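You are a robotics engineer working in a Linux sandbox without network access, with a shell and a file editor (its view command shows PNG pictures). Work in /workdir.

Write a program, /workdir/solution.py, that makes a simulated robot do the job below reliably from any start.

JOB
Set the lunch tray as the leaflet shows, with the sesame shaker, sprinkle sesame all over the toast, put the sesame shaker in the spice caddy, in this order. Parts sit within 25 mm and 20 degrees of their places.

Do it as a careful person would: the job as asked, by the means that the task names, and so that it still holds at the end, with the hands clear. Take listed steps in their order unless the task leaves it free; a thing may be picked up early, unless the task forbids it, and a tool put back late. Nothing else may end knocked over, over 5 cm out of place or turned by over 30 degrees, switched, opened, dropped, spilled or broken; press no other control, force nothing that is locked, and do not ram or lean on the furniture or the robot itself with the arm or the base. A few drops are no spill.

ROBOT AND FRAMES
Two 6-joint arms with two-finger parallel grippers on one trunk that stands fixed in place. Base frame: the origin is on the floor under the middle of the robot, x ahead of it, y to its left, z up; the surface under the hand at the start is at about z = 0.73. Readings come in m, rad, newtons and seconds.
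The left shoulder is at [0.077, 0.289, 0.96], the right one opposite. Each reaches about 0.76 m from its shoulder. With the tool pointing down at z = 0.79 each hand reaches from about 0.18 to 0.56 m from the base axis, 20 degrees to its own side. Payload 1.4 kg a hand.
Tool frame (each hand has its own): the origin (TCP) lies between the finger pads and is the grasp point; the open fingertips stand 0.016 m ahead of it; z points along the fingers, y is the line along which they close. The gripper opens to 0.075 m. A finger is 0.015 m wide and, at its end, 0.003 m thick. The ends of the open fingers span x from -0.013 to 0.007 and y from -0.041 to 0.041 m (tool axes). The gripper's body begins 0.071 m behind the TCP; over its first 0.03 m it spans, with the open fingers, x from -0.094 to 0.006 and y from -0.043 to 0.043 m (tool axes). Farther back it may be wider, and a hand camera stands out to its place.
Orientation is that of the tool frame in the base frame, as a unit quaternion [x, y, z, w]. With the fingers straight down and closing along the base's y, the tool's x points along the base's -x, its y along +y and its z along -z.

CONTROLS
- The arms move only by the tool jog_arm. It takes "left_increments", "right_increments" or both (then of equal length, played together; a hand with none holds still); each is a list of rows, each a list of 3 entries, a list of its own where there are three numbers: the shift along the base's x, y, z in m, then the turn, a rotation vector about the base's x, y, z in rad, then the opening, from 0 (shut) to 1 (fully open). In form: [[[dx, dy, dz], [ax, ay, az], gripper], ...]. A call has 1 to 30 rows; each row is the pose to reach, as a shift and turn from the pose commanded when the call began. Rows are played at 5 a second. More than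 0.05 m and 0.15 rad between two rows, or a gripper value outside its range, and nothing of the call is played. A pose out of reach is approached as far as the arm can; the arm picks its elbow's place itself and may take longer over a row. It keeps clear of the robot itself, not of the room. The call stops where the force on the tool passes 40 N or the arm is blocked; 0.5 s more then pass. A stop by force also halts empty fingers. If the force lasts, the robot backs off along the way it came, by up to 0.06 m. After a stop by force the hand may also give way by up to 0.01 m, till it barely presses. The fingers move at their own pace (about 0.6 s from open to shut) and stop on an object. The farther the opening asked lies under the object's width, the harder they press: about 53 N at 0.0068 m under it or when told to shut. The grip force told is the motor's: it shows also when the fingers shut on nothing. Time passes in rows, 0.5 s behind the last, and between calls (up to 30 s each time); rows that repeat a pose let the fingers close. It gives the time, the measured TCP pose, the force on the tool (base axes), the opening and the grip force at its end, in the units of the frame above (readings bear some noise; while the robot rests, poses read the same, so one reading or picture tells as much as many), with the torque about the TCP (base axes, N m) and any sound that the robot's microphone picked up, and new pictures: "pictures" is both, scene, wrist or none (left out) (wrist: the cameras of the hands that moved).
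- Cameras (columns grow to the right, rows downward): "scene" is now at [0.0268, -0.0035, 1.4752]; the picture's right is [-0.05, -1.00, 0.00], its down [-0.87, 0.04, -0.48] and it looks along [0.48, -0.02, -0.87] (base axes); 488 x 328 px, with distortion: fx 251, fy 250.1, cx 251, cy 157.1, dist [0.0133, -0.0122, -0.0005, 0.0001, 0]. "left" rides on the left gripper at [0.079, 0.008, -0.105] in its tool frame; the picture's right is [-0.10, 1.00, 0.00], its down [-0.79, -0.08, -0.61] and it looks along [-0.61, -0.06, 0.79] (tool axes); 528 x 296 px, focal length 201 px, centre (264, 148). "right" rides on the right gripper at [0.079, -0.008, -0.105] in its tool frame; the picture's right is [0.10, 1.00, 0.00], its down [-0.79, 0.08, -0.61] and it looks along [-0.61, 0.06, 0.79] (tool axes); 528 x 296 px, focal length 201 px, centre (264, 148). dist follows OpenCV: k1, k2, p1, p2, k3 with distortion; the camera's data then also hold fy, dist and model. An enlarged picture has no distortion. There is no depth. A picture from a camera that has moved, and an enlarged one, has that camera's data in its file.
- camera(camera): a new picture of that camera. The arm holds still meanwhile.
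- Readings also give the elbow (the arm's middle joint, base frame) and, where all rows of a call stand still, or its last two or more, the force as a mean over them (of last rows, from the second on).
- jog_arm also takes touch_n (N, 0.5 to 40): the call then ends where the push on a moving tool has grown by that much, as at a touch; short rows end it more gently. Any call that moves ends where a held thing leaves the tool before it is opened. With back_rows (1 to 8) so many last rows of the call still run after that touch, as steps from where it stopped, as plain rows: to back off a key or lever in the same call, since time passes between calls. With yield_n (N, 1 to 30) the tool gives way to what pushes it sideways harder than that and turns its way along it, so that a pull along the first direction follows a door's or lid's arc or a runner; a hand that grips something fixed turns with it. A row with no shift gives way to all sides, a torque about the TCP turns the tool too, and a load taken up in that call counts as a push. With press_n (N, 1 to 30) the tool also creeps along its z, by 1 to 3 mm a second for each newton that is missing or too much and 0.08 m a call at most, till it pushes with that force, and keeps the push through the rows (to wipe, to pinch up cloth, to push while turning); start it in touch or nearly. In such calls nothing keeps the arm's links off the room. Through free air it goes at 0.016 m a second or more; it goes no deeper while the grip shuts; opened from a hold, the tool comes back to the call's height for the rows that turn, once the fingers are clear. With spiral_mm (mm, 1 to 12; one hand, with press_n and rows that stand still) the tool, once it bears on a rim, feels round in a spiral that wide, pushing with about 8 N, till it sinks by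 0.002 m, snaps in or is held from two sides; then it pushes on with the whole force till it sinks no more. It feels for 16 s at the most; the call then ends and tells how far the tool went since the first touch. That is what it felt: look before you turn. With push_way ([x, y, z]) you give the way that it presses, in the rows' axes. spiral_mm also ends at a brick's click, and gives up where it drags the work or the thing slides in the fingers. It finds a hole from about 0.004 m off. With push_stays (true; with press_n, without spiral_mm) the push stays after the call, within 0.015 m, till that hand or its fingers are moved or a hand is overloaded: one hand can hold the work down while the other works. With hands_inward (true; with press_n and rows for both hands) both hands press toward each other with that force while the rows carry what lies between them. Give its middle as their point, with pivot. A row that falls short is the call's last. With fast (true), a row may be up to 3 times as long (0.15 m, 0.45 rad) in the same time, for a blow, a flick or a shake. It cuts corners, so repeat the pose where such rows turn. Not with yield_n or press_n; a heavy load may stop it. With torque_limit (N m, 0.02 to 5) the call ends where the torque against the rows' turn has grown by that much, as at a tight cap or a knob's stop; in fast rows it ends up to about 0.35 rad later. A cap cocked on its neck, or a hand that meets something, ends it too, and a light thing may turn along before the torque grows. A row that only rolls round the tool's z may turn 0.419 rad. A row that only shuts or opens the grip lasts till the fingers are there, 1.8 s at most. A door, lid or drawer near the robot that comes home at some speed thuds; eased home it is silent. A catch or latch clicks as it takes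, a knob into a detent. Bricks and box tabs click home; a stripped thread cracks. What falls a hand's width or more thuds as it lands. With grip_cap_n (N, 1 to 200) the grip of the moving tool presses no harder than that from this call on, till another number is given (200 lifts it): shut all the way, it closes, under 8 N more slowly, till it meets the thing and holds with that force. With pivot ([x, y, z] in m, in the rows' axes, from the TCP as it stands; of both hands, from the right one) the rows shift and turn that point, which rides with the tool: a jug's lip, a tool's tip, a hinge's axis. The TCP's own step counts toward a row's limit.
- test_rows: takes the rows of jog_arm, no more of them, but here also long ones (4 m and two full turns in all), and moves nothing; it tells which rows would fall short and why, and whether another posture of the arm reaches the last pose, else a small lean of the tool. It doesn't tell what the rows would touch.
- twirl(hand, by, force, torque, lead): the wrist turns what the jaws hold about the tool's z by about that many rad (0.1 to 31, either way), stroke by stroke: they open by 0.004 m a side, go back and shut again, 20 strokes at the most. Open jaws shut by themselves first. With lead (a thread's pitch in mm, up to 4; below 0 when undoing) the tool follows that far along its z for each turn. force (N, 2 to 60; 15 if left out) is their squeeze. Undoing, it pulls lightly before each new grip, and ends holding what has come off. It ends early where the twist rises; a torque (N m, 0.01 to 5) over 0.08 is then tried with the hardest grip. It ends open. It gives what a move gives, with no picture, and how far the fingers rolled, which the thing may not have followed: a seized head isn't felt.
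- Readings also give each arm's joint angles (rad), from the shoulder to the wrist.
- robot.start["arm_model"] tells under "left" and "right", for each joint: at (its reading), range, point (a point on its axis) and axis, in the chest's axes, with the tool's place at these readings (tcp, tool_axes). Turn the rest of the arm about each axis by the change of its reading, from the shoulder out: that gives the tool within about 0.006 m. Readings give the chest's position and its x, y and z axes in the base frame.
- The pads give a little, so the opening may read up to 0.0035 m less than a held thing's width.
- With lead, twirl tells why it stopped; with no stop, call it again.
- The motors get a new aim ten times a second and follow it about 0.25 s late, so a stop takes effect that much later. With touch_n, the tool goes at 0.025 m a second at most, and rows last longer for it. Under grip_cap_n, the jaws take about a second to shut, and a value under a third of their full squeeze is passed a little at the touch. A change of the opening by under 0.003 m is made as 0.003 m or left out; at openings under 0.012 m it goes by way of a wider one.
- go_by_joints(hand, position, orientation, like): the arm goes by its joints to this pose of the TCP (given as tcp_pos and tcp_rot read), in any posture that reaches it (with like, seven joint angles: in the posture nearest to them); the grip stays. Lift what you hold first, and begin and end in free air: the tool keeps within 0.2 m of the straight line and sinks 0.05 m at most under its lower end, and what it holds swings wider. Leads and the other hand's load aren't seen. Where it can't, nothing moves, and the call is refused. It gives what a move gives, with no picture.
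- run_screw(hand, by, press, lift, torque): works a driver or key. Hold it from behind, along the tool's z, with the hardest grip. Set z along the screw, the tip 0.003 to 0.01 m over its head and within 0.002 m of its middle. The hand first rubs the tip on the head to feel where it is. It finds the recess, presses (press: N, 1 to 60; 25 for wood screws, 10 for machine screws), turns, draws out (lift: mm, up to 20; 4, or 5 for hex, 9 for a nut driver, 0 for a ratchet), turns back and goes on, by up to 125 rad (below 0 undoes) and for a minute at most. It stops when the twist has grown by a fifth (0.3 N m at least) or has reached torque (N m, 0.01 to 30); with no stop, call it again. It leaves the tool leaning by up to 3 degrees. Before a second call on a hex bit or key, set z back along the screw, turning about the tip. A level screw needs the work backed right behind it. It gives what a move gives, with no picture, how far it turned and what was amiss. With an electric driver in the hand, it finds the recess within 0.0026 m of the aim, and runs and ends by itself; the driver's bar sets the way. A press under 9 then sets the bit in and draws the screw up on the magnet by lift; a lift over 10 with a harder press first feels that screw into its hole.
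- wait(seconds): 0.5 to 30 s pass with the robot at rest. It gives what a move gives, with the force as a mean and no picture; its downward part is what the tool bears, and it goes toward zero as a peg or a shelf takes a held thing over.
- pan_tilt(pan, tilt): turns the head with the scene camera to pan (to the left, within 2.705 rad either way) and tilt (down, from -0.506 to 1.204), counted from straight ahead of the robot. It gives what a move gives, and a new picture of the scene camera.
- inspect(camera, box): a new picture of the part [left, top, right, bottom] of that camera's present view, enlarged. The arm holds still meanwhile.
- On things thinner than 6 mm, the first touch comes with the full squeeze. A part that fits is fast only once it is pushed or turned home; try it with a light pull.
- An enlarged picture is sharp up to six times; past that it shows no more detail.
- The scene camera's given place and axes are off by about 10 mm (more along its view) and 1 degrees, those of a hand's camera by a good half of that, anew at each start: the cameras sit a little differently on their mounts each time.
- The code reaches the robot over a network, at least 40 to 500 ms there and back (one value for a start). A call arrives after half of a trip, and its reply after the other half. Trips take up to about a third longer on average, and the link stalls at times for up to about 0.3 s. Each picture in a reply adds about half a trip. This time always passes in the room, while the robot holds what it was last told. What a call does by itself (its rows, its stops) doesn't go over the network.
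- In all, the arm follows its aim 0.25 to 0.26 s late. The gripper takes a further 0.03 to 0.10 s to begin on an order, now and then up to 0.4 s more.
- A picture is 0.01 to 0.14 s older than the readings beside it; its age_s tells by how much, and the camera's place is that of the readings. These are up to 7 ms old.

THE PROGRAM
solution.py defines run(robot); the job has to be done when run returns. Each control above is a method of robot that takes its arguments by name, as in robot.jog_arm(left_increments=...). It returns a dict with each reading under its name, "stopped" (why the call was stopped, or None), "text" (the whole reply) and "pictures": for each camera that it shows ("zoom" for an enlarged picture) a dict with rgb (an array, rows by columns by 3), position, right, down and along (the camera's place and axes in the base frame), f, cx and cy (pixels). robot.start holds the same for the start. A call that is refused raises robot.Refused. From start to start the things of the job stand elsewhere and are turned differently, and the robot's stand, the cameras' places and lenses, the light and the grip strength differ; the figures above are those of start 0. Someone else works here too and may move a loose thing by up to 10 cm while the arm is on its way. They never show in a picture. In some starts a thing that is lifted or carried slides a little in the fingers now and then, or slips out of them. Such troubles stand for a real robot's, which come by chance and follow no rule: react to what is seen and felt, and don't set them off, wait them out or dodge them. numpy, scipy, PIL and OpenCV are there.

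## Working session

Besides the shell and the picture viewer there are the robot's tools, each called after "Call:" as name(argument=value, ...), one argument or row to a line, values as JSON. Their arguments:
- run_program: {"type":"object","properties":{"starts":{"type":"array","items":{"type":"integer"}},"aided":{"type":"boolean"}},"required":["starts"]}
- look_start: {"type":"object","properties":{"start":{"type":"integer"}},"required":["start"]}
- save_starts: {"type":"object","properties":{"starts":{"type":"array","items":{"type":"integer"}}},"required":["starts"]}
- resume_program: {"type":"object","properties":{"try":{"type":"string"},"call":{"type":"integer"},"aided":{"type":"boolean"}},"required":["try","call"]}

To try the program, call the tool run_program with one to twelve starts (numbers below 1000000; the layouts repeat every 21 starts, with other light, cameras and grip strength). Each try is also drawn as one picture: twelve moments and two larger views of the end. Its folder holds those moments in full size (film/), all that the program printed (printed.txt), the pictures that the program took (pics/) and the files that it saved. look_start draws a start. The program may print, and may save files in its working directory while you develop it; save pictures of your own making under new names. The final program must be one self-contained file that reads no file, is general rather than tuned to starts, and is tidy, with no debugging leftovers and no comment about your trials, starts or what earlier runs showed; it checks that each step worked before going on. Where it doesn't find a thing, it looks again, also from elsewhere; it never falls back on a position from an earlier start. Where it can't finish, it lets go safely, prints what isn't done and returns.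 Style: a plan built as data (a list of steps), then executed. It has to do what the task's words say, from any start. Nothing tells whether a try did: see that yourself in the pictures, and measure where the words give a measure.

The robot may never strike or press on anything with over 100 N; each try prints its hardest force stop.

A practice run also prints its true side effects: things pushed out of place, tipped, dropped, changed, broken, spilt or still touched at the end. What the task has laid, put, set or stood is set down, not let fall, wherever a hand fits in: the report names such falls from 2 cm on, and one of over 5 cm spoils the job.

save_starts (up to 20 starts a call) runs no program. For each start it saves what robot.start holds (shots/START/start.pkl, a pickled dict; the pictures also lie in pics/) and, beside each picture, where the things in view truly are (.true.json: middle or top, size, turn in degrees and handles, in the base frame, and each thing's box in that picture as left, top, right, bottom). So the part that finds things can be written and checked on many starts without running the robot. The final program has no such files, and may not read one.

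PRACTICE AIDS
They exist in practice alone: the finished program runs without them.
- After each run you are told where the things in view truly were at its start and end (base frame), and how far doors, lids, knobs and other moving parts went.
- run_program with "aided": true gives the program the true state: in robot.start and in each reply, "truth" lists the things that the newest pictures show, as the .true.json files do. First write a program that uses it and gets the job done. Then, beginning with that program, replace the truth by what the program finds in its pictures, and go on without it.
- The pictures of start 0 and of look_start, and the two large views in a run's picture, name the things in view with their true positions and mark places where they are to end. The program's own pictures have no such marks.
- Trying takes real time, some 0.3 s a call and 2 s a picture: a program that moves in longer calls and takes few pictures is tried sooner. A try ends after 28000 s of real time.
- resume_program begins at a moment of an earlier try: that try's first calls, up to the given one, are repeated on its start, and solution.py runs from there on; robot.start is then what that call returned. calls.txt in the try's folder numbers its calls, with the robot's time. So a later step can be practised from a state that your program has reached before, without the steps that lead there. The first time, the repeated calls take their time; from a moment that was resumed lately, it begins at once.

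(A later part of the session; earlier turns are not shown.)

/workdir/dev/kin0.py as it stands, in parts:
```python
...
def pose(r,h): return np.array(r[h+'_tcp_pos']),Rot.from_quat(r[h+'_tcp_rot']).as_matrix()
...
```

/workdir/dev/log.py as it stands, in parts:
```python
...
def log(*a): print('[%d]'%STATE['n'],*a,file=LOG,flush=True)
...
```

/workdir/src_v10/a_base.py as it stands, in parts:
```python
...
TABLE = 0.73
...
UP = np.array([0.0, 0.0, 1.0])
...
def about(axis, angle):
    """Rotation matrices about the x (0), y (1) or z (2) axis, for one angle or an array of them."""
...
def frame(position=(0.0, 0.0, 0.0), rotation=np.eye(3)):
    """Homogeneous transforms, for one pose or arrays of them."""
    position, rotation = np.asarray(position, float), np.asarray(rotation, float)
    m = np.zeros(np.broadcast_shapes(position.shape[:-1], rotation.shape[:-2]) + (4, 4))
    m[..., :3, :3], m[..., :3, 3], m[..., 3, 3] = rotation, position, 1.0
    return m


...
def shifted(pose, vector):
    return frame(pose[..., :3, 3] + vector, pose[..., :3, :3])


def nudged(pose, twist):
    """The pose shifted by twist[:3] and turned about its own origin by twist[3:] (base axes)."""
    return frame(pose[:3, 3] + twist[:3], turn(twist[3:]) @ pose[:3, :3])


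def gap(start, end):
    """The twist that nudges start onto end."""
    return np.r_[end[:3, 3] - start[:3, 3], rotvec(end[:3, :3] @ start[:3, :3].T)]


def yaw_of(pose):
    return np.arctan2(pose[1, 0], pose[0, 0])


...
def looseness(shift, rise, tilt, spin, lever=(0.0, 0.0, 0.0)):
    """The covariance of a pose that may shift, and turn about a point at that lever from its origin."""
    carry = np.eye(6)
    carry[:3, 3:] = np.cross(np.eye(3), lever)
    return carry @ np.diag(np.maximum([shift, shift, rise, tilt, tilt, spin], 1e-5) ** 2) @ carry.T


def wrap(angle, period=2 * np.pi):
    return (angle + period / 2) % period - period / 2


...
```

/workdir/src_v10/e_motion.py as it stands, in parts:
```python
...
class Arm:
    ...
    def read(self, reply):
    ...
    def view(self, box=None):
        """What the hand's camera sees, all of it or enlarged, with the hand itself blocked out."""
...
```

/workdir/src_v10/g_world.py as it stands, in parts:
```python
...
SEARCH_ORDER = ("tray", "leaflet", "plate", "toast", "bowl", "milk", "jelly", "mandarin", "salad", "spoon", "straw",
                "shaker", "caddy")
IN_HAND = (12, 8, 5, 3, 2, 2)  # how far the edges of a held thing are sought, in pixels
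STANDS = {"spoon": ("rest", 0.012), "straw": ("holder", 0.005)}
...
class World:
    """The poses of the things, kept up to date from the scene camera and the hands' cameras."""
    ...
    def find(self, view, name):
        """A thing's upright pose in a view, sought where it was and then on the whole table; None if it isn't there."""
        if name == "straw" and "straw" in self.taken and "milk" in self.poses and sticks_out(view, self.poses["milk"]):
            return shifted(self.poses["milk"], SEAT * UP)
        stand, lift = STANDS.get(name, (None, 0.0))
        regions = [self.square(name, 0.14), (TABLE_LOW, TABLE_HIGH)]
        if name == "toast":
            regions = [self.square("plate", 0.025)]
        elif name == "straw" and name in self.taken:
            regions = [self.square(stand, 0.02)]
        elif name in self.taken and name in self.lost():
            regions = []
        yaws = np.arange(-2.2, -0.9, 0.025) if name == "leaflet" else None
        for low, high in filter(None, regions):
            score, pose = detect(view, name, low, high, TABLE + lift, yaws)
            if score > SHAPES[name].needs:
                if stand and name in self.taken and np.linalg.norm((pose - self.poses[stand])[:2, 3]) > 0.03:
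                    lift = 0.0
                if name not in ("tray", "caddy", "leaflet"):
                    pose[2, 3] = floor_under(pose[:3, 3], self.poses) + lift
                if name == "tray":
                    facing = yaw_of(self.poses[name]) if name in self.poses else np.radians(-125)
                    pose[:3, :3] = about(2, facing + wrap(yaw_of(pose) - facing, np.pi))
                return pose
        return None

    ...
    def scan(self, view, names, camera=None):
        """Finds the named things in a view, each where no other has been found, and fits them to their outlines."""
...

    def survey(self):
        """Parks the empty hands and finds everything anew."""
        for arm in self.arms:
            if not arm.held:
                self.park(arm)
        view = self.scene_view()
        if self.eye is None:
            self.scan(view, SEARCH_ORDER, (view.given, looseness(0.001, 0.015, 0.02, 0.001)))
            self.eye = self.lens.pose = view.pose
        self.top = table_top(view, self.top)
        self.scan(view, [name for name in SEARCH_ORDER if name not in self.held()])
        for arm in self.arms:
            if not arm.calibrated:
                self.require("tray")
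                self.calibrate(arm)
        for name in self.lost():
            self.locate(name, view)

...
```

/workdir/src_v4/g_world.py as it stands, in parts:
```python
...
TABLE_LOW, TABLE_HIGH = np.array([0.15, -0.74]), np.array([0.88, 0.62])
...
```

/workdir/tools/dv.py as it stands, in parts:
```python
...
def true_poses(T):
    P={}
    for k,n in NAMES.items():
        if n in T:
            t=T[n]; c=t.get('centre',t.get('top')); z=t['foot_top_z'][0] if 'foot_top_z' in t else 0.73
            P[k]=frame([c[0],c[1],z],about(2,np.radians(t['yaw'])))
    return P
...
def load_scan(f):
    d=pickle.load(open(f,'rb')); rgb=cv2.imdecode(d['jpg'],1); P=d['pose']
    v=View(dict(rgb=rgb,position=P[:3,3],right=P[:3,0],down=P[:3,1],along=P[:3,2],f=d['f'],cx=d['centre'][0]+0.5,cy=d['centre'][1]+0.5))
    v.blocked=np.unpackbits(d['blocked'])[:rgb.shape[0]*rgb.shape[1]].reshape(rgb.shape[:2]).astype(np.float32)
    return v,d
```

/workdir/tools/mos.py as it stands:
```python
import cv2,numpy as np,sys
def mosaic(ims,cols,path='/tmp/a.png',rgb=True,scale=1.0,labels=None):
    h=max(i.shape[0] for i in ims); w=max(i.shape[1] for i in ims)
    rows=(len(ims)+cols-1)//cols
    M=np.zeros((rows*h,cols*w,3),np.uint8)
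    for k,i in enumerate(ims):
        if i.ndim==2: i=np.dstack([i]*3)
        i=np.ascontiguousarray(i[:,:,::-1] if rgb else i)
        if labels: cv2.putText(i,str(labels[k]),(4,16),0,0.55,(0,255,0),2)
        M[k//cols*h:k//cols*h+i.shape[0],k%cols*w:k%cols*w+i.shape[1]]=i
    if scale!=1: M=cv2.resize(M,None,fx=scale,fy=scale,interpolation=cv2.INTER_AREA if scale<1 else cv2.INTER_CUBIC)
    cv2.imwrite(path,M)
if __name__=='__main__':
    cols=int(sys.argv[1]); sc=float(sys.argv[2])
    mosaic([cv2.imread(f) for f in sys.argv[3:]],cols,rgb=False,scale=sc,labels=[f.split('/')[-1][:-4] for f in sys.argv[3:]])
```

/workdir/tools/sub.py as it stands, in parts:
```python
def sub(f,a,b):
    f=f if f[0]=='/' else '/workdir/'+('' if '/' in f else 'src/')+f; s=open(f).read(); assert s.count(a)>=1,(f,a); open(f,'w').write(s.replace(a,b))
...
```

View /tmp/a.png

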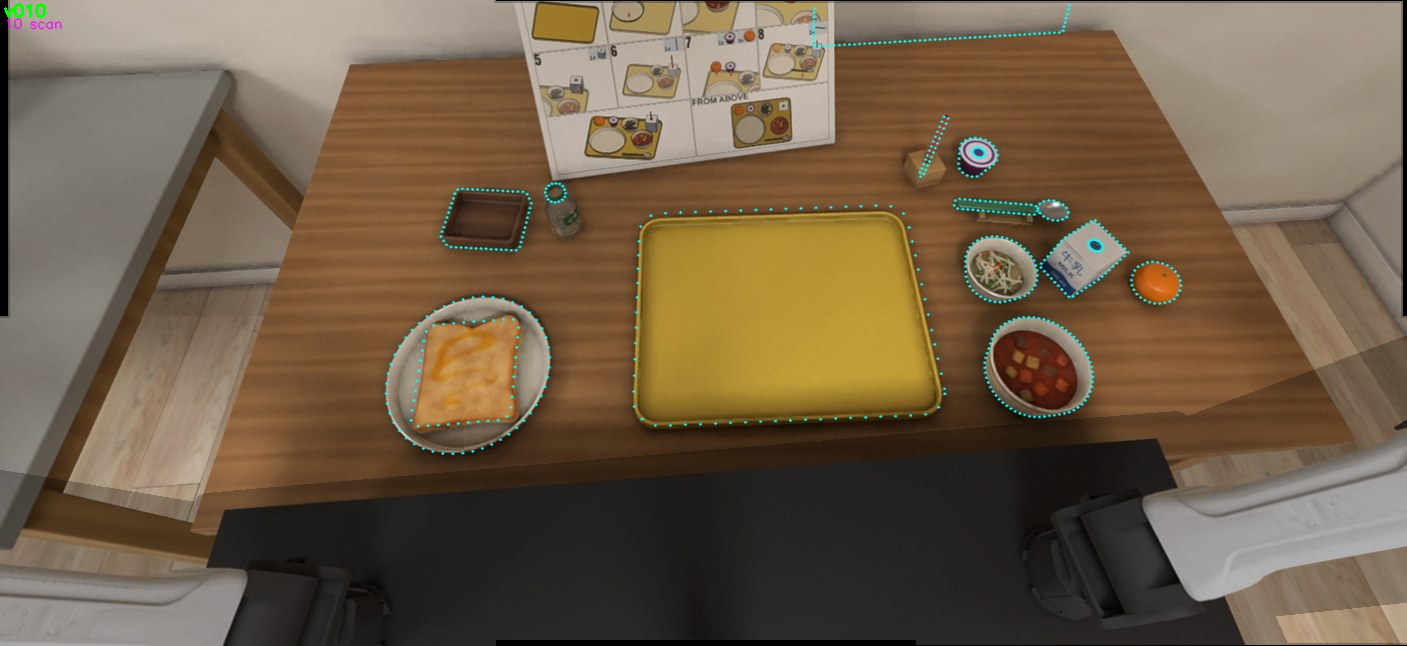

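```bash
cd /workdir; ls runs/060_start149/pics | head -40 | tr '\n' ' '; cat runs/060_start149/pics/007_zoom.json; head -12 runs/060_start149/calls.txt | cut -c1-200; cat > /tmp/a1.py <<'E'
exec(open('/workdir/tools/dv.py').read())
import json
for run in sorted(glob.glob('runs/0[56]?_start*')):
    fs=sorted(glob.glob(run+'/s*.pkl'),key=lambda f:int(f.split('/s')[-1][:-4]))
    js=sorted(glob.glob(run+'/pics/00*_zoom.json'))
    if not fs or not js or int(fs[0].split('/s')[-1][:-4])>12: continue
    d=pickle.load(open(fs[0],'rb')); j=json.load(open(js[0]))
    P=frame(j['position'],np.c_[j['right'],j['down'],j['along']]); g=gap(P,d['pose'])
    t=d['truth']; l=d['poses'].get('leaflet'); tl=t.get('school lunch leaflet')
    print(run[5:],(g*1000).round(),'tray',((d['poses']['tray'][:2,3]-t['lunch tray']['centre'][:2])*1000).round(), 'leaf',None if l is None else l[:2,3].round(2), tl and tl['centre'][:2], open(run+'/log.txt').readline()[19:35])
E
python3 /tmp/a1.py | tail -70
```

```text
000_left.json 000_left.png 000_right.json 000_right.png 000_scene.json 000_scene.png 006_scene.json 006_scene.png 007_zoom.json 007_zoom.png 008_zoom.json 008_zoom.png 009_zoom.json 009_zoom.png 010_zoom.json 010_zoom.png 011_zoom.json 011_zoom.png 012_zoom.json 012_zoom.png 017_zoom.json 017_zoom.png 018_left.json 018_left.png 021_left.json 021_left.png 024_left.json 024_left.png 031_zoom.json 031_zoom.png 032_right.json 032_right.png 035_right.json 035_right.png 038_right.json 038_right.png 043_left.json 043_left.png 045_left.json 045_left.png {"position": [0.0315, -0.0062, 1.4799], "right": [-0.08, -0.9968, 0.0], "down": [-0.8397, 0.0674, -0.5389], "along": [0.5372, -0.0431, -0.8424], "f": 654.9, "cx": 718.3, "cy": 209.5, "age_s": 0.036}1 4.1 s jog_arm
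2 8.8 s jog_arm
3 14.4 s jog_arm
4 16.0 s pan_tilt
5 16.7 s inspect
6 17.4 s inspect
7 18.0 s inspect
8 18.7 s inspect
9 19.3 s inspect
10 20.0 s inspect
11 28.4 s jog_arm
12 33.5 s jog_arm
051_start109 [  0.  -0. -15.  -1.  -7.  -0.] tray [-11.  -8.] leaf [ 0.6 -0.1] None tra0.94 lea0.98 
051_start13 [-0.  0. -8. -3. -4.  0.] tray [-4. 16.] leaf [0.64 0.07] None tra0.97 lea1.00 
051_start144 [-0. -1. 15.  9.  6. -0.] tray [-6. -9.] leaf [0.62 0.16] None tra0.68 lea1.00 
051_start15 [ 0.  0. -6. -3. -1.  0.] tray [8. 1.] leaf [ 0.66 -0.11] None tra0.97 lea1.00 
052_start1 [ 0. -0. -7.  2. -2. -0.] tray [ 13. -11.] leaf [0.63 0.05] [0.71, 0.065] ra0.92 lea1.00 p
052_start12 [-0. -0. -4. -0. -3. -0.] tray [-15.   2.] leaf [0.66 0.05] None ra0.97 lea1.00 p
052_start13 [-0.  0. -8. -4. -5.  0.] tray [-3. 15.] leaf [0.64 0.07] None tra0.96 lea1.00 
052_start14 [-0.  0. -3. -1. -3. -0.] tray [ -0. -13.] leaf [ 0.68 -0.02] None ra0.96 lea0.98 p
052_start144 [-0. -1. 15. 10.  6. -0.] tray [-6. -9.] leaf [0.62 0.16] None tra0.68 lea1.00 
052_start18 [-0. -0.  8.  3.  2. -0.] tray [-8.  6.] leaf [0.62 0.17] [0.716, 0.163] ra0.87 lea1.00 p
052_start19 [  0.   0. -10.  -2.  -2.   0.] tray [18.  1.] leaf [ 0.62 -0.07] None tra0.89 lea1.00 
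052_start3 [ 0. -0.  3.  5.  3. -0.] tray [ 12. -13.] leaf [0.69 0.05] None ra0.96 lea0.99 p
052_start5 [ 0.  0. -7. -2. -3.  0.] tray [21.  3.] leaf [0.6  0.01] None tra0.88 lea0.99 
052_start6 [ 0. -0.  1.  3.  2. -0.] tray [-3. -0.] leaf [0.66 0.09] None ra0.92 lea1.00 p
053_start1 [ 0. -0. -7.  1. -2. -0.] tray [ 13. -11.] leaf [0.63 0.05] [0.71, 0.065] ra0.92 lea1.00 p
053_start10 [-0. -0.  2.  2.  2. -0.] tray [  6. -16.] leaf [0.69 0.  ] None tra0.95 lea0.96 
053_start11 [-0.  0. -4. -2. -3.  0.] tray [  5. -14.] leaf [ 0.65 -0.03] None ra0.94 lea0.99 p
053_start12 [-0. -0. -3. -0. -2. -0.] tray [-15.   2.] leaf [0.66 0.05] None ra0.96 lea1.00 p
053_start144 [-0. -1. 15.  9.  6. -0.] tray [-5. -9.] leaf [0.62 0.16] None tra0.68 lea1.00 
053_start18 [-0. -0.  8.  3.  2. -0.] tray [-8.  6.] leaf [0.62 0.17] [0.716, 0.163] ra0.87 lea1.00 p
053_start3 [ 0. -0.  3.  5.  3. -0.] tray [ 12. -13.] leaf [0.69 0.05] None ra0.96 lea0.99 p
053_start5 [ 0.  0. -8. -2. -4.  0.] tray [22.  3.] leaf [0.6  0.01] None tra0.89 lea0.99 
053_start6 [ 0. -0.  1.  3.  2. -0.] tray [-3. -1.] leaf [0.66 0.09] None ra0.92 lea1.00 p
053_start9 [-0.  0.  7.  3.  2.  0.] tray [-9.  0.] leaf [ 0.6  -0.02] None ra0.83 lea0.97 p
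055_start1 [ 0. -0. -7.  1. -2. -0.] tray [ 13. -11.] leaf [0.63 0.05] [0.71, 0.065] ra0.92 lea1.00 p
055_start10 [-0. -0.  2.  2.  2. -0.] tray [  6. -16.] leaf [0.69 0.  ] None tra0.95 lea0.96 
055_start13 [-0.  0. -8. -3. -4.  0.] tray [-4. 16.] leaf [0.64 0.07] None tra0.97 lea1.00 
055_start144 [-0. -1. 15. 10.  6. -0.] tray [-5. -9.] leaf [0.62 0.16] None tra0.66 lea1.00 
055_start29 [ -0.  -0. -14.  -0.  -8.  -0.] tray [  6. -10.] leaf [0.68 0.03] None tra0.97 lea1.00 
055_start37 [-0.  0.  9.  0.  5.  0.] tray [3. 4.] leaf [ 0.64 -0.1 ] [0.739, -0.101] tra0.84 lea0.99 
055_start44 [-0.  0.  8.  3.  1. -0.] tray [-31.   4.] leaf [ 0.59 -0.01] None tra0.83 lea0.98 
055_start59 [-0. -0. 10.  5.  6. -0.] tray [ -8. -17.] leaf [ 0.67 -0.11] None tra0.87 lea1.00 
055_start6 [ 0. -0.  1.  3.  2. -0.] tray [-3. -1.] leaf [0.66 0.09] None ra0.92 lea1.00 p
055_start67 [ 0.  0.  1.  0.  3. -0.] tray [-3. -0.] leaf [ 0.61 -0.09] [0.708, -0.086] tra0.98 lea1.00 
055_start78 [ 0. -0. -5.  2. -2. -0.] tray [ 3. -6.] leaf [ 0.66 -0.11] None tra0.98 lea1.00 
055_start91 [  0.  -0. -14.  -0.  -7.  -0.] tray [ 9. -3.] leaf [0.64 0.03] None tra0.93 lea1.00 
056_start1 [ 0. -0. -7.  1. -2. -0.] tray [ 13. -11.] leaf [0.64 0.04] [0.71, 0.065] ra0.92 lea1.00 p
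056_start13 [-0.  0. -8. -4. -4.  0.] tray [-4. 15.] leaf [0.64 0.07] None tra0.97 lea1.00 
056_start44 [-0.  0.  8.  3.  1. -0.] tray [-31.   4.] leaf [ 0.59 -0.01] None tra0.82 lea0.98 
056_start91 [  0.  -0. -14.  -0.  -7.  -0.] tray [ 9. -3.] leaf [0.64 0.03] None tra0.93 lea1.00 
057_start13 [-0.  0. -8. -3. -4.  0.] tray [-4. 16.] leaf [0.64 0.07] None tra0.97 lea1.00 
057_start3 [ 0. -0.  3.  5.  3. -0.] tray [ 12. -13.] leaf [0.69 0.05] None ra0.96 lea0.99 p
057_start44 [-0.  0.  8.  2.  1. -0.] tray [-31.   4.] leaf [ 0.59 -0.01] None tra0.82 lea0.98 
057_start78 [ 0. -0. -5.  2. -2. -0.] tray [ 3. -6.] leaf [ 0.66 -0.11] None tra0.98 lea1.00 
058_start1 [ 0. -0. -7.  1. -2. -0.] tray [ 13. -11.] leaf [0.63 0.04] [0.71, 0.065] ra0.92 lea1.00 p
058_start13 [-0.  0. -7. -3. -4.  0.] tray [-4. 16.] leaf [0.64 0.07] None tra0.97 lea1.00 
058_start3 [ 0. -0.  3.  5.  3. -0.] tray [ 12. -13.] leaf [0.68 0.04] None ra0.96 lea0.99 p
058_start44 [-0.  0.  8.  3.  1. -0.] tray [-31.   4.] leaf [ 0.6  -0.01] None tra0.82 lea0.99 
058_start78 [ 0. -0. -5.  2. -2. -0.] tray [ 3. -6.] leaf [ 0.66 -0.11] None tra0.98 lea1.00 
058_start91 [  0.  -0. -15.   0.  -8.  -0.] tray [ 9. -3.] leaf [0.64 0.03] None tra0.94 lea1.00 
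059_start1 [ 0. -0. -7.  2. -2. -0.] tray [ 13. -11.] leaf [0.63 0.04] [0.71, 0.065] ra0.92 lea1.00 p
059_start10 [-0. -0.  2.  2.  2. -0.] tray [  6. -16.] leaf [0.69 0.  ] None tra0.95 lea0.96 
059_start13 [-0.  0. -8. -3. -4.  0.] tray [-4. 16.] leaf [0.64 0.07] None tra0.97 lea1.00 
059_start3 [ 0. -0.  3.  5.  3. -0.] tray [ 12. -13.] leaf [0.69 0.05] None ra0.96 lea0.99 p
059_start44 [-0.  0.  8.  3.  1. -0.] tray [-31.   4.] leaf [ 0.6  -0.01] None tra0.82 lea0.99 
059_start59 [-0. -0. 10.  5.  6. -0.] tray [ -8. -17.] leaf [ 0.67 -0.11] None tra0.87 lea1.00 
059_start78 [ 0. -0. -5.  2. -2. -0.] tray [ 3. -6.] leaf [ 0.66 -0.11] None tra0.98 lea1.00 
059_start91 [  0.  -0. -14.   0.  -7.  -0.] tray [ 9. -3.] leaf [0.64 0.03] None tra0.94 lea1.00 
060_start147 [-0. -1.  2.  6.  1. -0.] tray [  5. -27.] leaf [ 0.68 -0.03] None ra0.95 lea1.00 p
060_start148 [ -0.  -0. -15.  -1. -12.  -0.] tray [-21.   3.] leaf [0.6  0.05] None tra0.95 lea1.00 
060_start149 [-0.  0. 21.  5.  9.  0.] tray [-18.   4.] leaf [ 0.82 -0.42] None tra0.58 lea0.87 
060_start150 [-0.  0.  4.  0.  1.  0.] tray [ -4. -11.] leaf [0.66 0.05] None ra0.95 lea0.99 p
060_start151 [-0. -0.  8.  4.  3. -0.] tray [-4.  4.] leaf [ 0.61 -0.08] None tra0.96 lea0.99 
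060_start152 [-0.  0. -1. -2. -0.  0.] tray [4. 7.] leaf [0.58 0.01] [0.674, 0.002] tra0.82 lea0.99 
060_start153 [-0. -0.  2.  4.  1. -0.] tray [-9. -8.] leaf [0.66 0.08] [0.757, 0.084] ra0.99 lea1.00 p
060_start154 [ 0.  1. -7. -6. -2.  0.] tray [5. 6.] leaf [0.64 0.04] None tra0.94 lea1.00 
060_start155 [ 0.  0. -3. -1. -1.  0.] tray [5. 4.] leaf [0.68 0.05] None tra0.98 lea0.99 
060_start156 [-0.  0. 25.  8. 13.  0.] tray [0. 5.] leaf [ 0.61 -0.01] [0.704, -0.014] tra0.59 lea0.92 
060_start157 [-0.  0. 11.  1.  7.  0.] tray [-1.  1.] leaf [0.68 0.02] None ra0.86 lea0.95 p
060_start158 [ 0. -0. -6.  2. -1. -0.] tray [10. -4.] leaf [ 0.66 -0.02] None ra0.97 lea0.98 p
```

```bash
cd /workdir; sed -n 193,226p runs/060_start149/log.txt | cut -c1-260; python3 tools/mos.py 1 1.0 runs/060_start149/f583.jpg runs/060_start149/f603.jpg runs/060_start149/f631.jpg
```

```text
[530] TAKE shaker left tilt 52 at [-0.5  0.8 54. ] cock [0.0, 0.0, 0.0] cost 5.8 cpu 58
[532] look l shaker d [ 0  0  0  1  1 -1] sha 0.94/16 cad 1.00/11 | shaker pos [303.7 436.6 730. ] tilt 0.0 TRUE [0.319, 0.436, 0.773] z0 0.73 tilt 0 yaw 24.0
[534] look l shaker d [ 0  0  0  0  0 -1] sha 1.00/17 cad 0.88/16 | shaker pos [303.8 436.6 730.1] tilt 0.0 TRUE [0.319, 0.436, 0.773] z0 0.73 tilt 0 yaw 24.0
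[540]   fingers 0.000 width 0.0406 grip 50.6 F [-0.1  1.3  0.1]
[542] look l None d [0 0 0 0 1 0] cad 0.92/12 sha 1.00/27 | shaker pos [304.2 436.6 744.6] tilt 0.2 TRUE [0.32, 0.435, 0.786] z0 0.743 tilt 0 yaw 24.0
[544]   travel heights [14.6 14.6] cost 0.09
[545] seeds [19 16 30 11 19 26 14 27 22] n 417 on 251 
[546] look l None d [0 0 0 0 0 0] cad 0.85/13 sha 1.00/28 | shaker pos [300.3 439.8 744.7] tilt 0.6 TRUE [0.316, 0.437, 0.785] z0 0.742 tilt 1 yaw 23.0
[546] TROUBLE no way to carry the shaker to the toast
[548]   travel heights [14.7 14.7] cost 0.09
[554] sticks_out True
[554] scan missing  tra0.73 lea0.92 pla0.84 toa0.81 bow0.70 mil0.88 jel0.93 man0.99 sal0.99 spo0.95 cad0.80
[556]   travel heights [13.6 13.6] cost 0.08
[557] seeds [20 17 28 11 17 16 16 25 25] n 418 on 247 
[558] look l None d [0 0 0 0 1 0] cad 0.90/10 sha 1.00/28 | shaker pos [299.3 440.7 744.3] tilt 0.3 TRUE [0.316, 0.438, 0.784] z0 0.741 tilt 0 yaw 24.0
[558] TROUBLE no way to carry the shaker to the toast
[560]   travel heights [14.3 14.3] cost 0.09
[561] look l None d [0 0 0 0 0 0] cad 1.00/11 sha 1.00/28 | shaker pos [299.9 440.5 745.8] tilt 0.1 TRUE [0.317, 0.438, 0.785] z0 0.742 tilt 0 yaw 24.0
[563] look l None d [0 0 0 0 0 0] cad 0.92/12 sha 1.00/28 | shaker pos [299.9 439.2 745.5] tilt 0.3 TRUE [0.317, 0.438, 0.786] z0 0.742 tilt 0 yaw 24.0
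[565]   let go shaker [301.3 438.  781.9] F [-1.1  0.8  6.7]
[566]   fingers 0.052 width 0.0519 grip 0.0 F [-0.8  0.6  1.2]
[574] sticks_out True
[574] scan missing {'shaker'} tra0.67 lea0.92 pla0.84 toa0.81 bow0.71 mil0.88 jel0.93 man0.99 sal0.98 spo0.95 cad0.85
[574] best_pose 1 0.99 [303.4 440.6 776.3] tilt 5 head -102 TRUE [0.319, 0.436, 0.773] z0 0.73 tilt 0 yaw 25.0
[574] best_pose 1 1.21 [ 606.8 -175.3  817. ] tilt 34 head 2 TRUE [0.319, 0.436, 0.773] z0 0.73 tilt 0 yaw 25.0
[574] best_pose 1 1.23 [579.7 168.8 815.5] tilt 41 head 25 TRUE [0.319, 0.436, 0.773] z0 0.73 tilt 0 yaw 25.0
[577] look l None d [0 1 0 4 1 2] tra 0.71/17 pla 0.74/27 bow 0.62/13 man 0.00/4 spo 0.88/33 cad 0.69/36 | 
[580] look l None d [ 0  0  0 -1 -1  1] tra 0.96/23 bow 0.71/28 mil 0.70/57 sal 0.71/14 spo 1.00/9 cad 1.00/11 | 
[583] best_pose 3 1.01 [624.3 180.9 816.5] tilt 39 head 4 TRUE [0.319, 0.436, 0.773] z0 0.73 tilt 0 yaw 25.0
[583] RELAY [560.  80. 730.]
[583] TAKE fallen shaker left tilt 17 at [ 6.  -0.6 29.2] cock [0.0, 0.0, 0.0] cost 1.3 cpu 72
[586] TROUBLE the fallen shaker isn't where it was
[586] look l fallen shaker d [0 0 0 0 0 0] fal 0.22/59 | fallen shaker pos [640.6 182.2 803.2] tilt 51.0 TRUE [0.319, 0.436, 0.773] z0 0.73 tilt 0 yaw 25.0
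[594] sticks_out True
```

View /tmp/a.png

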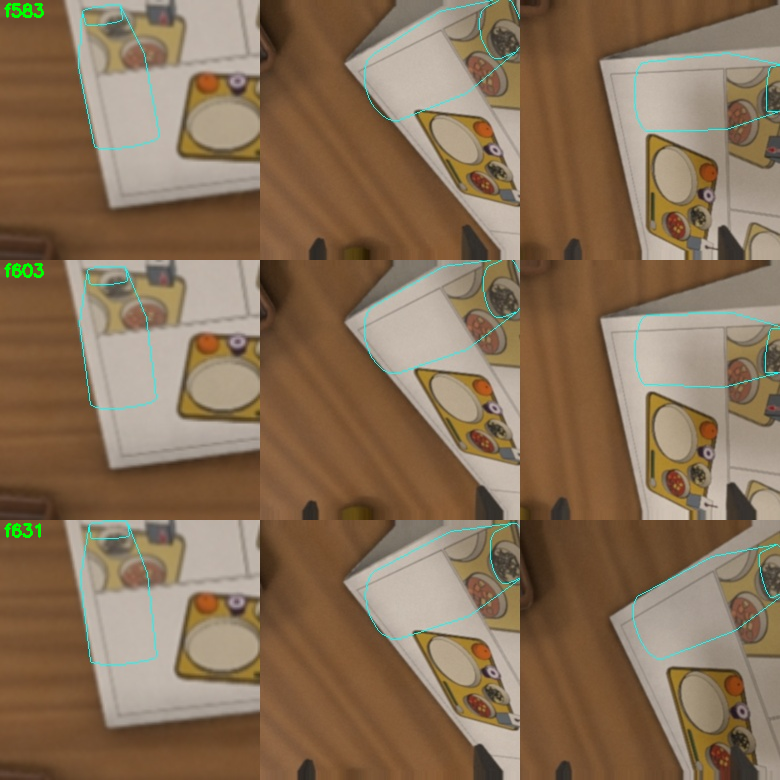

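```bash
cd /workdir; cat > /tmp/e1.py <<'E'
exec(open('/workdir/tools/sub.py').read())
sub('g_world.py','''                    facing = yaw_of(self.poses[name]) if name in self.poses else np.radians(-125)
                    pose[:3, :3] = about(2, facing + wrap(yaw_of(pose) - facing, np.pi))
''','''                    pose[:3, :3] = about(2, TRAY_FACING + wrap(yaw_of(pose) - TRAY_FACING, np.pi))
''')
sub('g_world.py','''IN_HAND = ''','''TRAY_FACING = np.radians(-125)  # the leaflet's top is the tray's far side, or its right side if it lies crosswise
IN_HAND = ''')
sub('g_world.py','''            self.scan(view, SEARCH_ORDER, (view.given, looseness(0.001, 0.015, 0.02, 0.001)))
            self.eye = self.lens.pose = view.pose
''','''            self.eye = self.lens.pose = self.true_eye(view)
''')
sub('g_world.py','''    def survey(self):''','''    def true_eye(self, view):
        """The scene camera's pose from which the things have their true sizes, starting with the tray."""
        def tray_score(pose):
            view.pose = pose
            return detect(view, "tray", TABLE_LOW, TABLE_HIGH, TABLE)[0]

        view.pose = max(shifted(view.given, np.outer(np.linspace(-0.045, 0.045, 7), UP)), key=tray_score)
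        for _ in range(2):
            self.scan(view, SEARCH_ORDER, (view.given, looseness(0.001, 0.015, 0.02, 0.001)))
            self.poses = {"robot": self.poses["robot"]}
        return view.pose

    def survey(self):''')
E
python3 /tmp/e1.py; cat > tools/reg.py <<'E'
exec(open('/workdir/tools/dv.py').read())
import json
seen=set(); sd=float(sys.argv[1]); part=int(sys.argv[2]); rng=np.random.default_rng(int(sys.argv[3]) if len(sys.argv)>3 else 0)
for run in sorted(glob.glob('runs/0[456]?_start*'))[::-1]:
    fs=sorted(glob.glob(run+'/s*.pkl'),key=lambda f:int(f.split('/s')[-1][:-4])); fs=[f for f in fs if 'survey' not in f]
    js=sorted(glob.glob(run+'/pics/00*_zoom.json')); k=int(run.split('start')[1])
    if not fs or not js or int(fs[0].split('/s')[-1][:-4])>12 or k in seen: continue
    seen.add(k)
    if len(seen)%2!=part: continue
    v,d=load_scan(fs[0]); j=json.load(open(js[0])); P=frame(j['position'],Rotation.from_matrix(np.c_[j['right'],j['down'],j['along']]).as_matrix())
    P=nudged(P,sd*rng.normal(size=6)*[0.005,0.005,0.012,0.01,0.012,0.005]); v.given=v.pose=P
    w=World.__new__(World); w.poses={'robot':frame([0,0,TABLE])}; w.missing,w.taken,w.arms=set(SEARCH_ORDER),set(),[]
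    t0=time.process_time(); w.true_eye(v); sc={}
    d0=detect
    def detect(*a,**kw):
        o=d0(*a,**kw); sc[a[1]]=o[0]; return o
    w.scan(v,SEARCH_ORDER); detect=d0
    T=true_poses(d['truth']); ns=[n for n in T if n in w.poses and n!='straw']; A=np.array([w.poses[n][:2,3]@[1,1j] for n in ns]); B=np.array([T[n][:2,3]@[1,1j] for n in ns])
    c=np.polyfit(B,A,1); res=abs(A-np.polyval(c,B))
    print(k,(gap(P,v.pose)*1000).round()[2:5],'scale %.3f res %.1f'%(abs(c[0]),res.max()*1000),'tray %.2f %.0f'%(sc['tray'],np.degrees(yaw_of(w.poses['tray']))),'leaf %.2f'%sc['leaflet'],w.poses['leaflet'][:2,3].round(2),w.missing or '','t %.1f'%(time.process_time()-t0),flush=True)
E
(python3 tools/reg.py 0 0 > /tmp/r0.txt & python3 tools/reg.py 0 1 > /tmp/r1.txt; wait); cat /tmp/r0.txt /tmp/r1.txt
```

```text
157 [ 7. -1. -9.] scale 1.002 res 3.3 tray 0.90 -90 leaf 0.96 [0.7  0.02]  t 10.3
155 [-5. -2. -9.] scale 1.006 res 3.1 tray 0.93 -89 leaf 1.00 [0.68 0.05]  t 10.7
153 [-0.  4. -5.] scale 1.002 res 1.9 tray 0.99 -90 leaf 1.00 [0.66 0.08]  t 11.2
151 [ 5.  4. -5.] scale 1.000 res 2.6 tray 0.98 -86 leaf 0.99 [ 0.62 -0.08]  t 10.8
149 [ 21.  -6. -16.] scale 0.998 res 0.9 tray 0.87 -92 leaf 1.00 [ 0.63 -0.02]  t 10.0
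147 [ 3.  5. -5.] scale 1.008 res 6.1 tray 0.95 -79 leaf 1.00 [ 0.68 -0.04]  t 8.5
78 [-5.  3. -1.] scale 1.004 res 2.7 tray 0.92 -87 leaf 1.00 [ 0.66 -0.12]  t 7.4
44 [  2.  -5. -18.] scale 0.999 res 1.3 tray 0.91 -92 leaf 0.99 [ 0.61 -0.02]  t 7.4
13 [-11.  -7.  -7.] scale 0.999 res 2.9 tray 0.90 -83 leaf 1.00 [0.64 0.07]  t 7.5
1 [-6.  6.  6.] scale 1.002 res 2.9 tray 0.86 -89 leaf 1.00 [0.62 0.04]  t 7.2
6 [-2.  3. -8.] scale 1.004 res 2.3 tray 0.93 -90 leaf 1.00 [0.67 0.09]  t 7.3
29 [-14.   2.  -8.] scale 1.003 res 2.2 tray 0.90 -90 leaf 1.00 [0.68 0.03]  t 7.5
9 [  4.  -4. -11.] scale 1.007 res 3.0 tray 0.83 -91 leaf 0.98 [ 0.62 -0.02]  t 9.5
18 [ 7.  2. -4.] scale 1.001 res 1.2 tray 0.90 -92 leaf 1.00 [0.62 0.17]  t 9.4
11 [-6. -3. -9.] scale 1.004 res 2.2 tray 0.91 177 leaf 0.99 [ 0.66 -0.03]  t 11.0
14 [ -5.  -4. -10.] scale 1.002 res 1.3 tray 0.94 176 leaf 0.99 [ 0.68 -0.03]  t 11.2
109 [-12.   3.   3.] scale 0.999 res 3.4 tray 0.97 -88 leaf 0.98 [ 0.6  -0.09]  t 11.9
4 [ 3. -6.  9.] scale 1.001 res 2.1 tray 0.91 -87 leaf 1.00 [ 0.64 -0.07]  t 11.6
2 [  6.  -3. -10.] scale 1.007 res 3.8 tray 0.89 -91 leaf 1.00 [ 0.66 -0.01]  t 12.0
8 [  6.  -1. -15.] scale 1.002 res 2.6 tray 0.93 -92 leaf 1.00 [0.67 0.01]  t 11.2
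158 [-6.  4.  1.] scale 1.006 res 3.3 tray 0.94 178 leaf 0.98 [ 0.66 -0.02]  t 10.1
156 [ 23.  -4. -10.] scale 1.005 res 2.4 tray 0.83 -91 leaf 0.97 [ 0.64 -0.02]  t 10.9
154 [-8. -8. -0.] scale 1.003 res 2.8 tray 0.87 -89 leaf 1.00 [0.64 0.04]  t 10.8
152 [-3. -3. -8.] scale 1.003 res 3.0 tray 0.82 -89 leaf 0.99 [0.6  0.01]  t 10.8
150 [ 2. -3. -8.] scale 1.000 res 1.8 tray 0.94 175 leaf 0.99 [0.68 0.05]  t 10.2
148 [-19.  -2. -21.] scale 1.001 res 2.1 tray 0.86 -88 leaf 1.00 [0.6  0.06]  t 8.8
91 [-16.   2.  -7.] scale 1.005 res 2.7 tray 0.92 -88 leaf 1.00 [0.64 0.03]  t 7.4
59 [ 7.  3. -2.] scale 1.003 res 2.2 tray 0.94 -95 leaf 1.00 [ 0.68 -0.11]  t 7.4
3 [ 1.  5. -4.] scale 1.005 res 2.9 tray 0.91 175 leaf 0.99 [0.7  0.05]  t 7.5
10 [ 0.  3. -4.] scale 1.001 res 1.8 tray 0.93 -90 leaf 0.96 [0.7 0. ]  t 7.3
67 [2. 0. 5.] scale 1.001 res 1.1 tray 0.95 -89 leaf 1.00 [ 0.61 -0.09]  t 7.5
37 [ 6. -3. -4.] scale 1.000 res 1.4 tray 0.87 -91 leaf 0.99 [ 0.66 -0.1 ]  t 7.5
144 [13. 10. -9.] scale 1.005 res 2.9 tray 0.83 -91 leaf 1.00 [0.64 0.17]  t 9.6
5 [-8. -2. -3.] scale 1.003 res 3.0 tray 0.84 -90 leaf 0.99 [0.6  0.01]  t 9.6
12 [ -6.  -2. -11.] scale 1.002 res 2.5 tray 0.94 -90 leaf 0.99 [0.67 0.04]  t 11.1
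19 [-10.  -3.  -0.] scale 1.006 res 2.5 tray 0.82 -95 leaf 1.00 [ 0.62 -0.07]  t 11.3
15 [-6. -5.  2.] scale 1.002 res 2.8 tray 0.95 -87 leaf 1.00 [ 0.66 -0.11]  t 12.0
16 [  7.   2. -12.] scale 1.004 res 6.4 tray 0.91 -92 leaf 1.00 [ 0.66 -0.12]  t 11.4
7 [ -4.  -3. -11.] scale 1.000 res 1.0 tray 0.92 -88 leaf 1.00 [0.64 0.03]  t 11.9
17 [0. 2. 5.] scale 1.003 res 1.9 tray 0.99 -93 leaf 1.00 [ 0.68 -0.09]  t 11.2
0 [  5.   4. -15.] scale 1.002 res 2.3 tray 0.97 -80 leaf 1.00 [ 0.66 -0.03]  t 11.2Traceback (most recent call last):
  File "/workdir/tools/reg.py", line 5, in <module>
    fs=sorted(glob.glob(run+'/s*.pkl'),key=lambda f:int(f.split('/s')[-1][:-4])); fs=[f for f in fs if 'survey' not in f]
  File "/workdir/tools/reg.py", line 5, in <lambda>
    fs=sorted(glob.glob(run+'/s*.pkl'),key=lambda f:int(f.split('/s')[-1][:-4])); fs=[f for f in fs if 'survey' not in f]
                                                    ~~~^^^^^^^^^^^^^^^^^^^^^^^^
ValueError: invalid literal for int() with base 10: 'hape'
Traceback (most recent call last):
  File "/workdir/tools/reg.py", line 5, in <module>
    fs=sorted(glob.glob(run+'/s*.pkl'),key=lambda f:int(f.split('/s')[-1][:-4])); fs=[f for f in fs if 'survey' not in f]
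  File "/workdir/tools/reg.py", line 5, in <lambda>
    fs=sorted(glob.glob(run+'/s*.pkl'),key=lambda f:int(f.split('/s')[-1][:-4])); fs=[f for f in fs if 'survey' not in f]
                                                    ~~~^^^^^^^^^^^^^^^^^^^^^^^^
ValueError: invalid literal for int() with base 10: 'hape'
```

```bash
cd /workdir; python3 - <<'E'
s=open('tools/reg.py').read()
s=s.replace("fs=sorted(glob.glob(run+'/s*.pkl'),","fs=sorted(glob.glob(run+'/s[0-9]*.pkl'),")
s=s.replace("    print(k,(gap","""    A0=np.array([d['poses'][n][:2,3]@[1,1j] for n in ns]); c0=np.polyfit(B,A0,1); res0=abs(A0-np.polyval(c0,B))
    ROWS.append([abs(c[0])*1000-1000,res.max()*1000,np.mean(A-B).real*1000,np.mean(A-B).imag*1000,abs(c0[0])*1000-1000,res0.max()*1000,np.mean(A0-B).real*1000,np.mean(A0-B).imag*1000])
    if w.missing or res.max()>0.005 or sc['tray']<0.8 or sc['leaflet']<0.9 or w.poses['leaflet'][0,3]>0.73: print(k,(gap""")
s=s.replace("seen=set();","ROWS=[]; seen=set();")+"R=np.array(ROWS); print(len(R),'mean',R.mean(0).round(1),'sd',R.std(0).round(1),'max',abs(R).max(0).round(1))\n"
open('tools/reg.py','w').write(s)
E
(python3 tools/reg.py 0 0 > /tmp/r0.txt & python3 tools/reg.py 1.5 1 > /tmp/r1.txt; wait); cat /tmp/r0.txt /tmp/r1.txt
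```

```text
147 [ 3.  5. -5.] scale 1.008 res 6.1 tray 0.95 -79 leaf 1.00 [ 0.68 -0.04]  t 11.1
20 mean [ 2.5  2.6  4.5 -4.7  0.2  3.1 -2.1 -2.9] sd [ 2.9  1.1 11.7 10.5  5.7  2.1 13.6 11.5] max [ 8.2  6.1 32.7 31.2 19.   9.9 30.7 29.9]
158 [-20.   2.   1.] scale 1.009 res 5.2 tray 0.93 178 leaf 0.98 [ 0.67 -0.01]  t 10.7
152 [ 1. -5. -6.] scale 1.013 res 6.2 tray 0.85 -89 leaf 1.00 [0.61 0.04]  t 11.0
3 [-3.  3. -7.] scale 1.013 res 6.0 tray 0.95 175 leaf 0.99 [0.72 0.05]  t 10.8
144 [-14.  10.  -7.] scale 1.019 res 6.5 tray 0.89 -90 leaf 1.00 [0.66 0.15]  t 11.3
16 [-12.   7.  -5.] scale 1.009 res 10.5 tray 0.94 -91 leaf 1.00 [ 0.67 -0.15]  t 11.6
0 [ 7.  8. -5.] scale 1.005 res 5.8 tray 0.98 -80 leaf 1.00 [ 0.66 -0.03]  t 10.8
21 mean [ 5.7  4.1  9.6 -5.8  0.9  2.7  0.7 -3.8] sd [ 5.1  2.1 17.2 17.4  4.3  1.3 11.1  8.4] max [19.  10.5 39.2 40.9 10.7  7.1 25.6 19.1]
```

```bash
cd /workdir; grep -n -E 'TAKE|TROUBLE|MOVED|!|RELAY|let go' runs/060_start152/log.txt | cut -c1-330 | sed -n 12,40p
```

```text
89:[232] TAKE mandarin right tilt 33 at [-0.  -3.6 24.6] cock [0.0, 0.0, 0.0] cost 1.1 cpu 18
94:[244]   MOVED mandarin [ 237. -237.  750.] -> [ 245. -237.  751.] tilt 1 yaw 108.0 106.0
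104:[262]   let go mandarin [389.1 190.9 762.5] F [-3.4 -3.   7.8]
108:[272] TAKE jelly right tilt 33 at [-1.2 -2.1 34. ] cock [0.0, 0.0, 0.0] cost 1.2 cpu 21
117:[301]   let go jelly [388.9 110.7 763.8] F [-1.9 -1.8  1.3]
121:[311] TAKE tray left tilt 14 at [-19.3 138.4  23.4] cock [0.0, 0.0, 0.0] cost 1.4 cpu 24
127:[324]   MOVED lunch tray [289.  44. 738.] -> [312.  45. 738.] tilt 0 yaw -89.0 -90.0
128:[324]   MOVED toast plate [262. 115. 744.] -> [285. 116. 744.] tilt 0 yaw -78.0 -79.0
129:[324]   MOVED goulash bowl [266. -62. 762.] -> [287. -61. 762.] tilt 0 yaw 48.0 48.0
130:[324]   MOVED sprout salad dish [371.  20. 751.] -> [393.  21. 751.] tilt 0 yaw -89.0 -90.0
131:[324]   MOVED small milk pack [380. -88. 770.] -> [401. -88. 770.] tilt 0 yaw -89.0 -90.0
132:[324]   MOVED mandarin [387. 184. 754.] -> [410. 185. 754.] tilt 0 yaw 55.0 55.0
133:[324]   MOVED grape jelly cup [388. 103. 751.] -> [410. 103. 751.] tilt 0 yaw -178.0 -178.0
134:[324]   MOVED drinking straw [380. -88. 799.] -> [401. -88. 799.] tilt 0 yaw -89.0 -90.0
136:[325]   let go tray [462.5  74.  754.1] F [-4.2 -1.   3.5]
137:[326]   ! jog_arm None left hand out of reach, approached as far as the arm can: row 1 (row 1: the arm can't take that pose from this posture; short by 0.0 m and 0.052 rad)
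138:[326] TROUBLE the left arm was stopped: out of reach
139:[327]   ! jog_arm None left hand out of reach, approached as far as the arm can: row 7 (row 7: joint 4 at its end (1 is at the shoulder); short by 0.004 m and 0.0 rad)
140:[327] TROUBLE the left arm was stopped: out of reach
153:[356] TROUBLE the tray isn't found
156:[362] TAKE spoon right tilt 25 at [-10.6  -1.7  17.8] cock [0.0, 0.0, 0.0] cost 2.7 cpu 32
160:[374]   MOVED school spoon [ 470. -318.  746.] -> [ 476. -318.  748.] tilt 1 yaw -97.0 -97.0
171:[393]   let go spoon [221.9 -26.1 754.4] F [-0.1 -0.4  4.7]
173:[395]   ! jog_arm None right hand out of reach, approached as far as the arm can: row 3 (row 3: the arm would meet the robot's body; short by 0.006 m and 0.0 rad)
174:[395] TROUBLE the right arm was stopped: out of reach
175:[396]   ! jog_arm None right hand out of reach, approached as far as the arm can: row 4 (row 4: the arm would meet the robot's body; short by 0.014 m and 0.0 rad)
176:[396] TROUBLE the right arm was stopped: out of reach
177:[397]   ! jog_arm None right hand out of reach, approached as far as the arm can: row 1 (row 1: the arm would meet the robot's body; short by 0.007 m and 0.017 rad)
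178:[397] TROUBLE the right arm was stopped: out of reach
```

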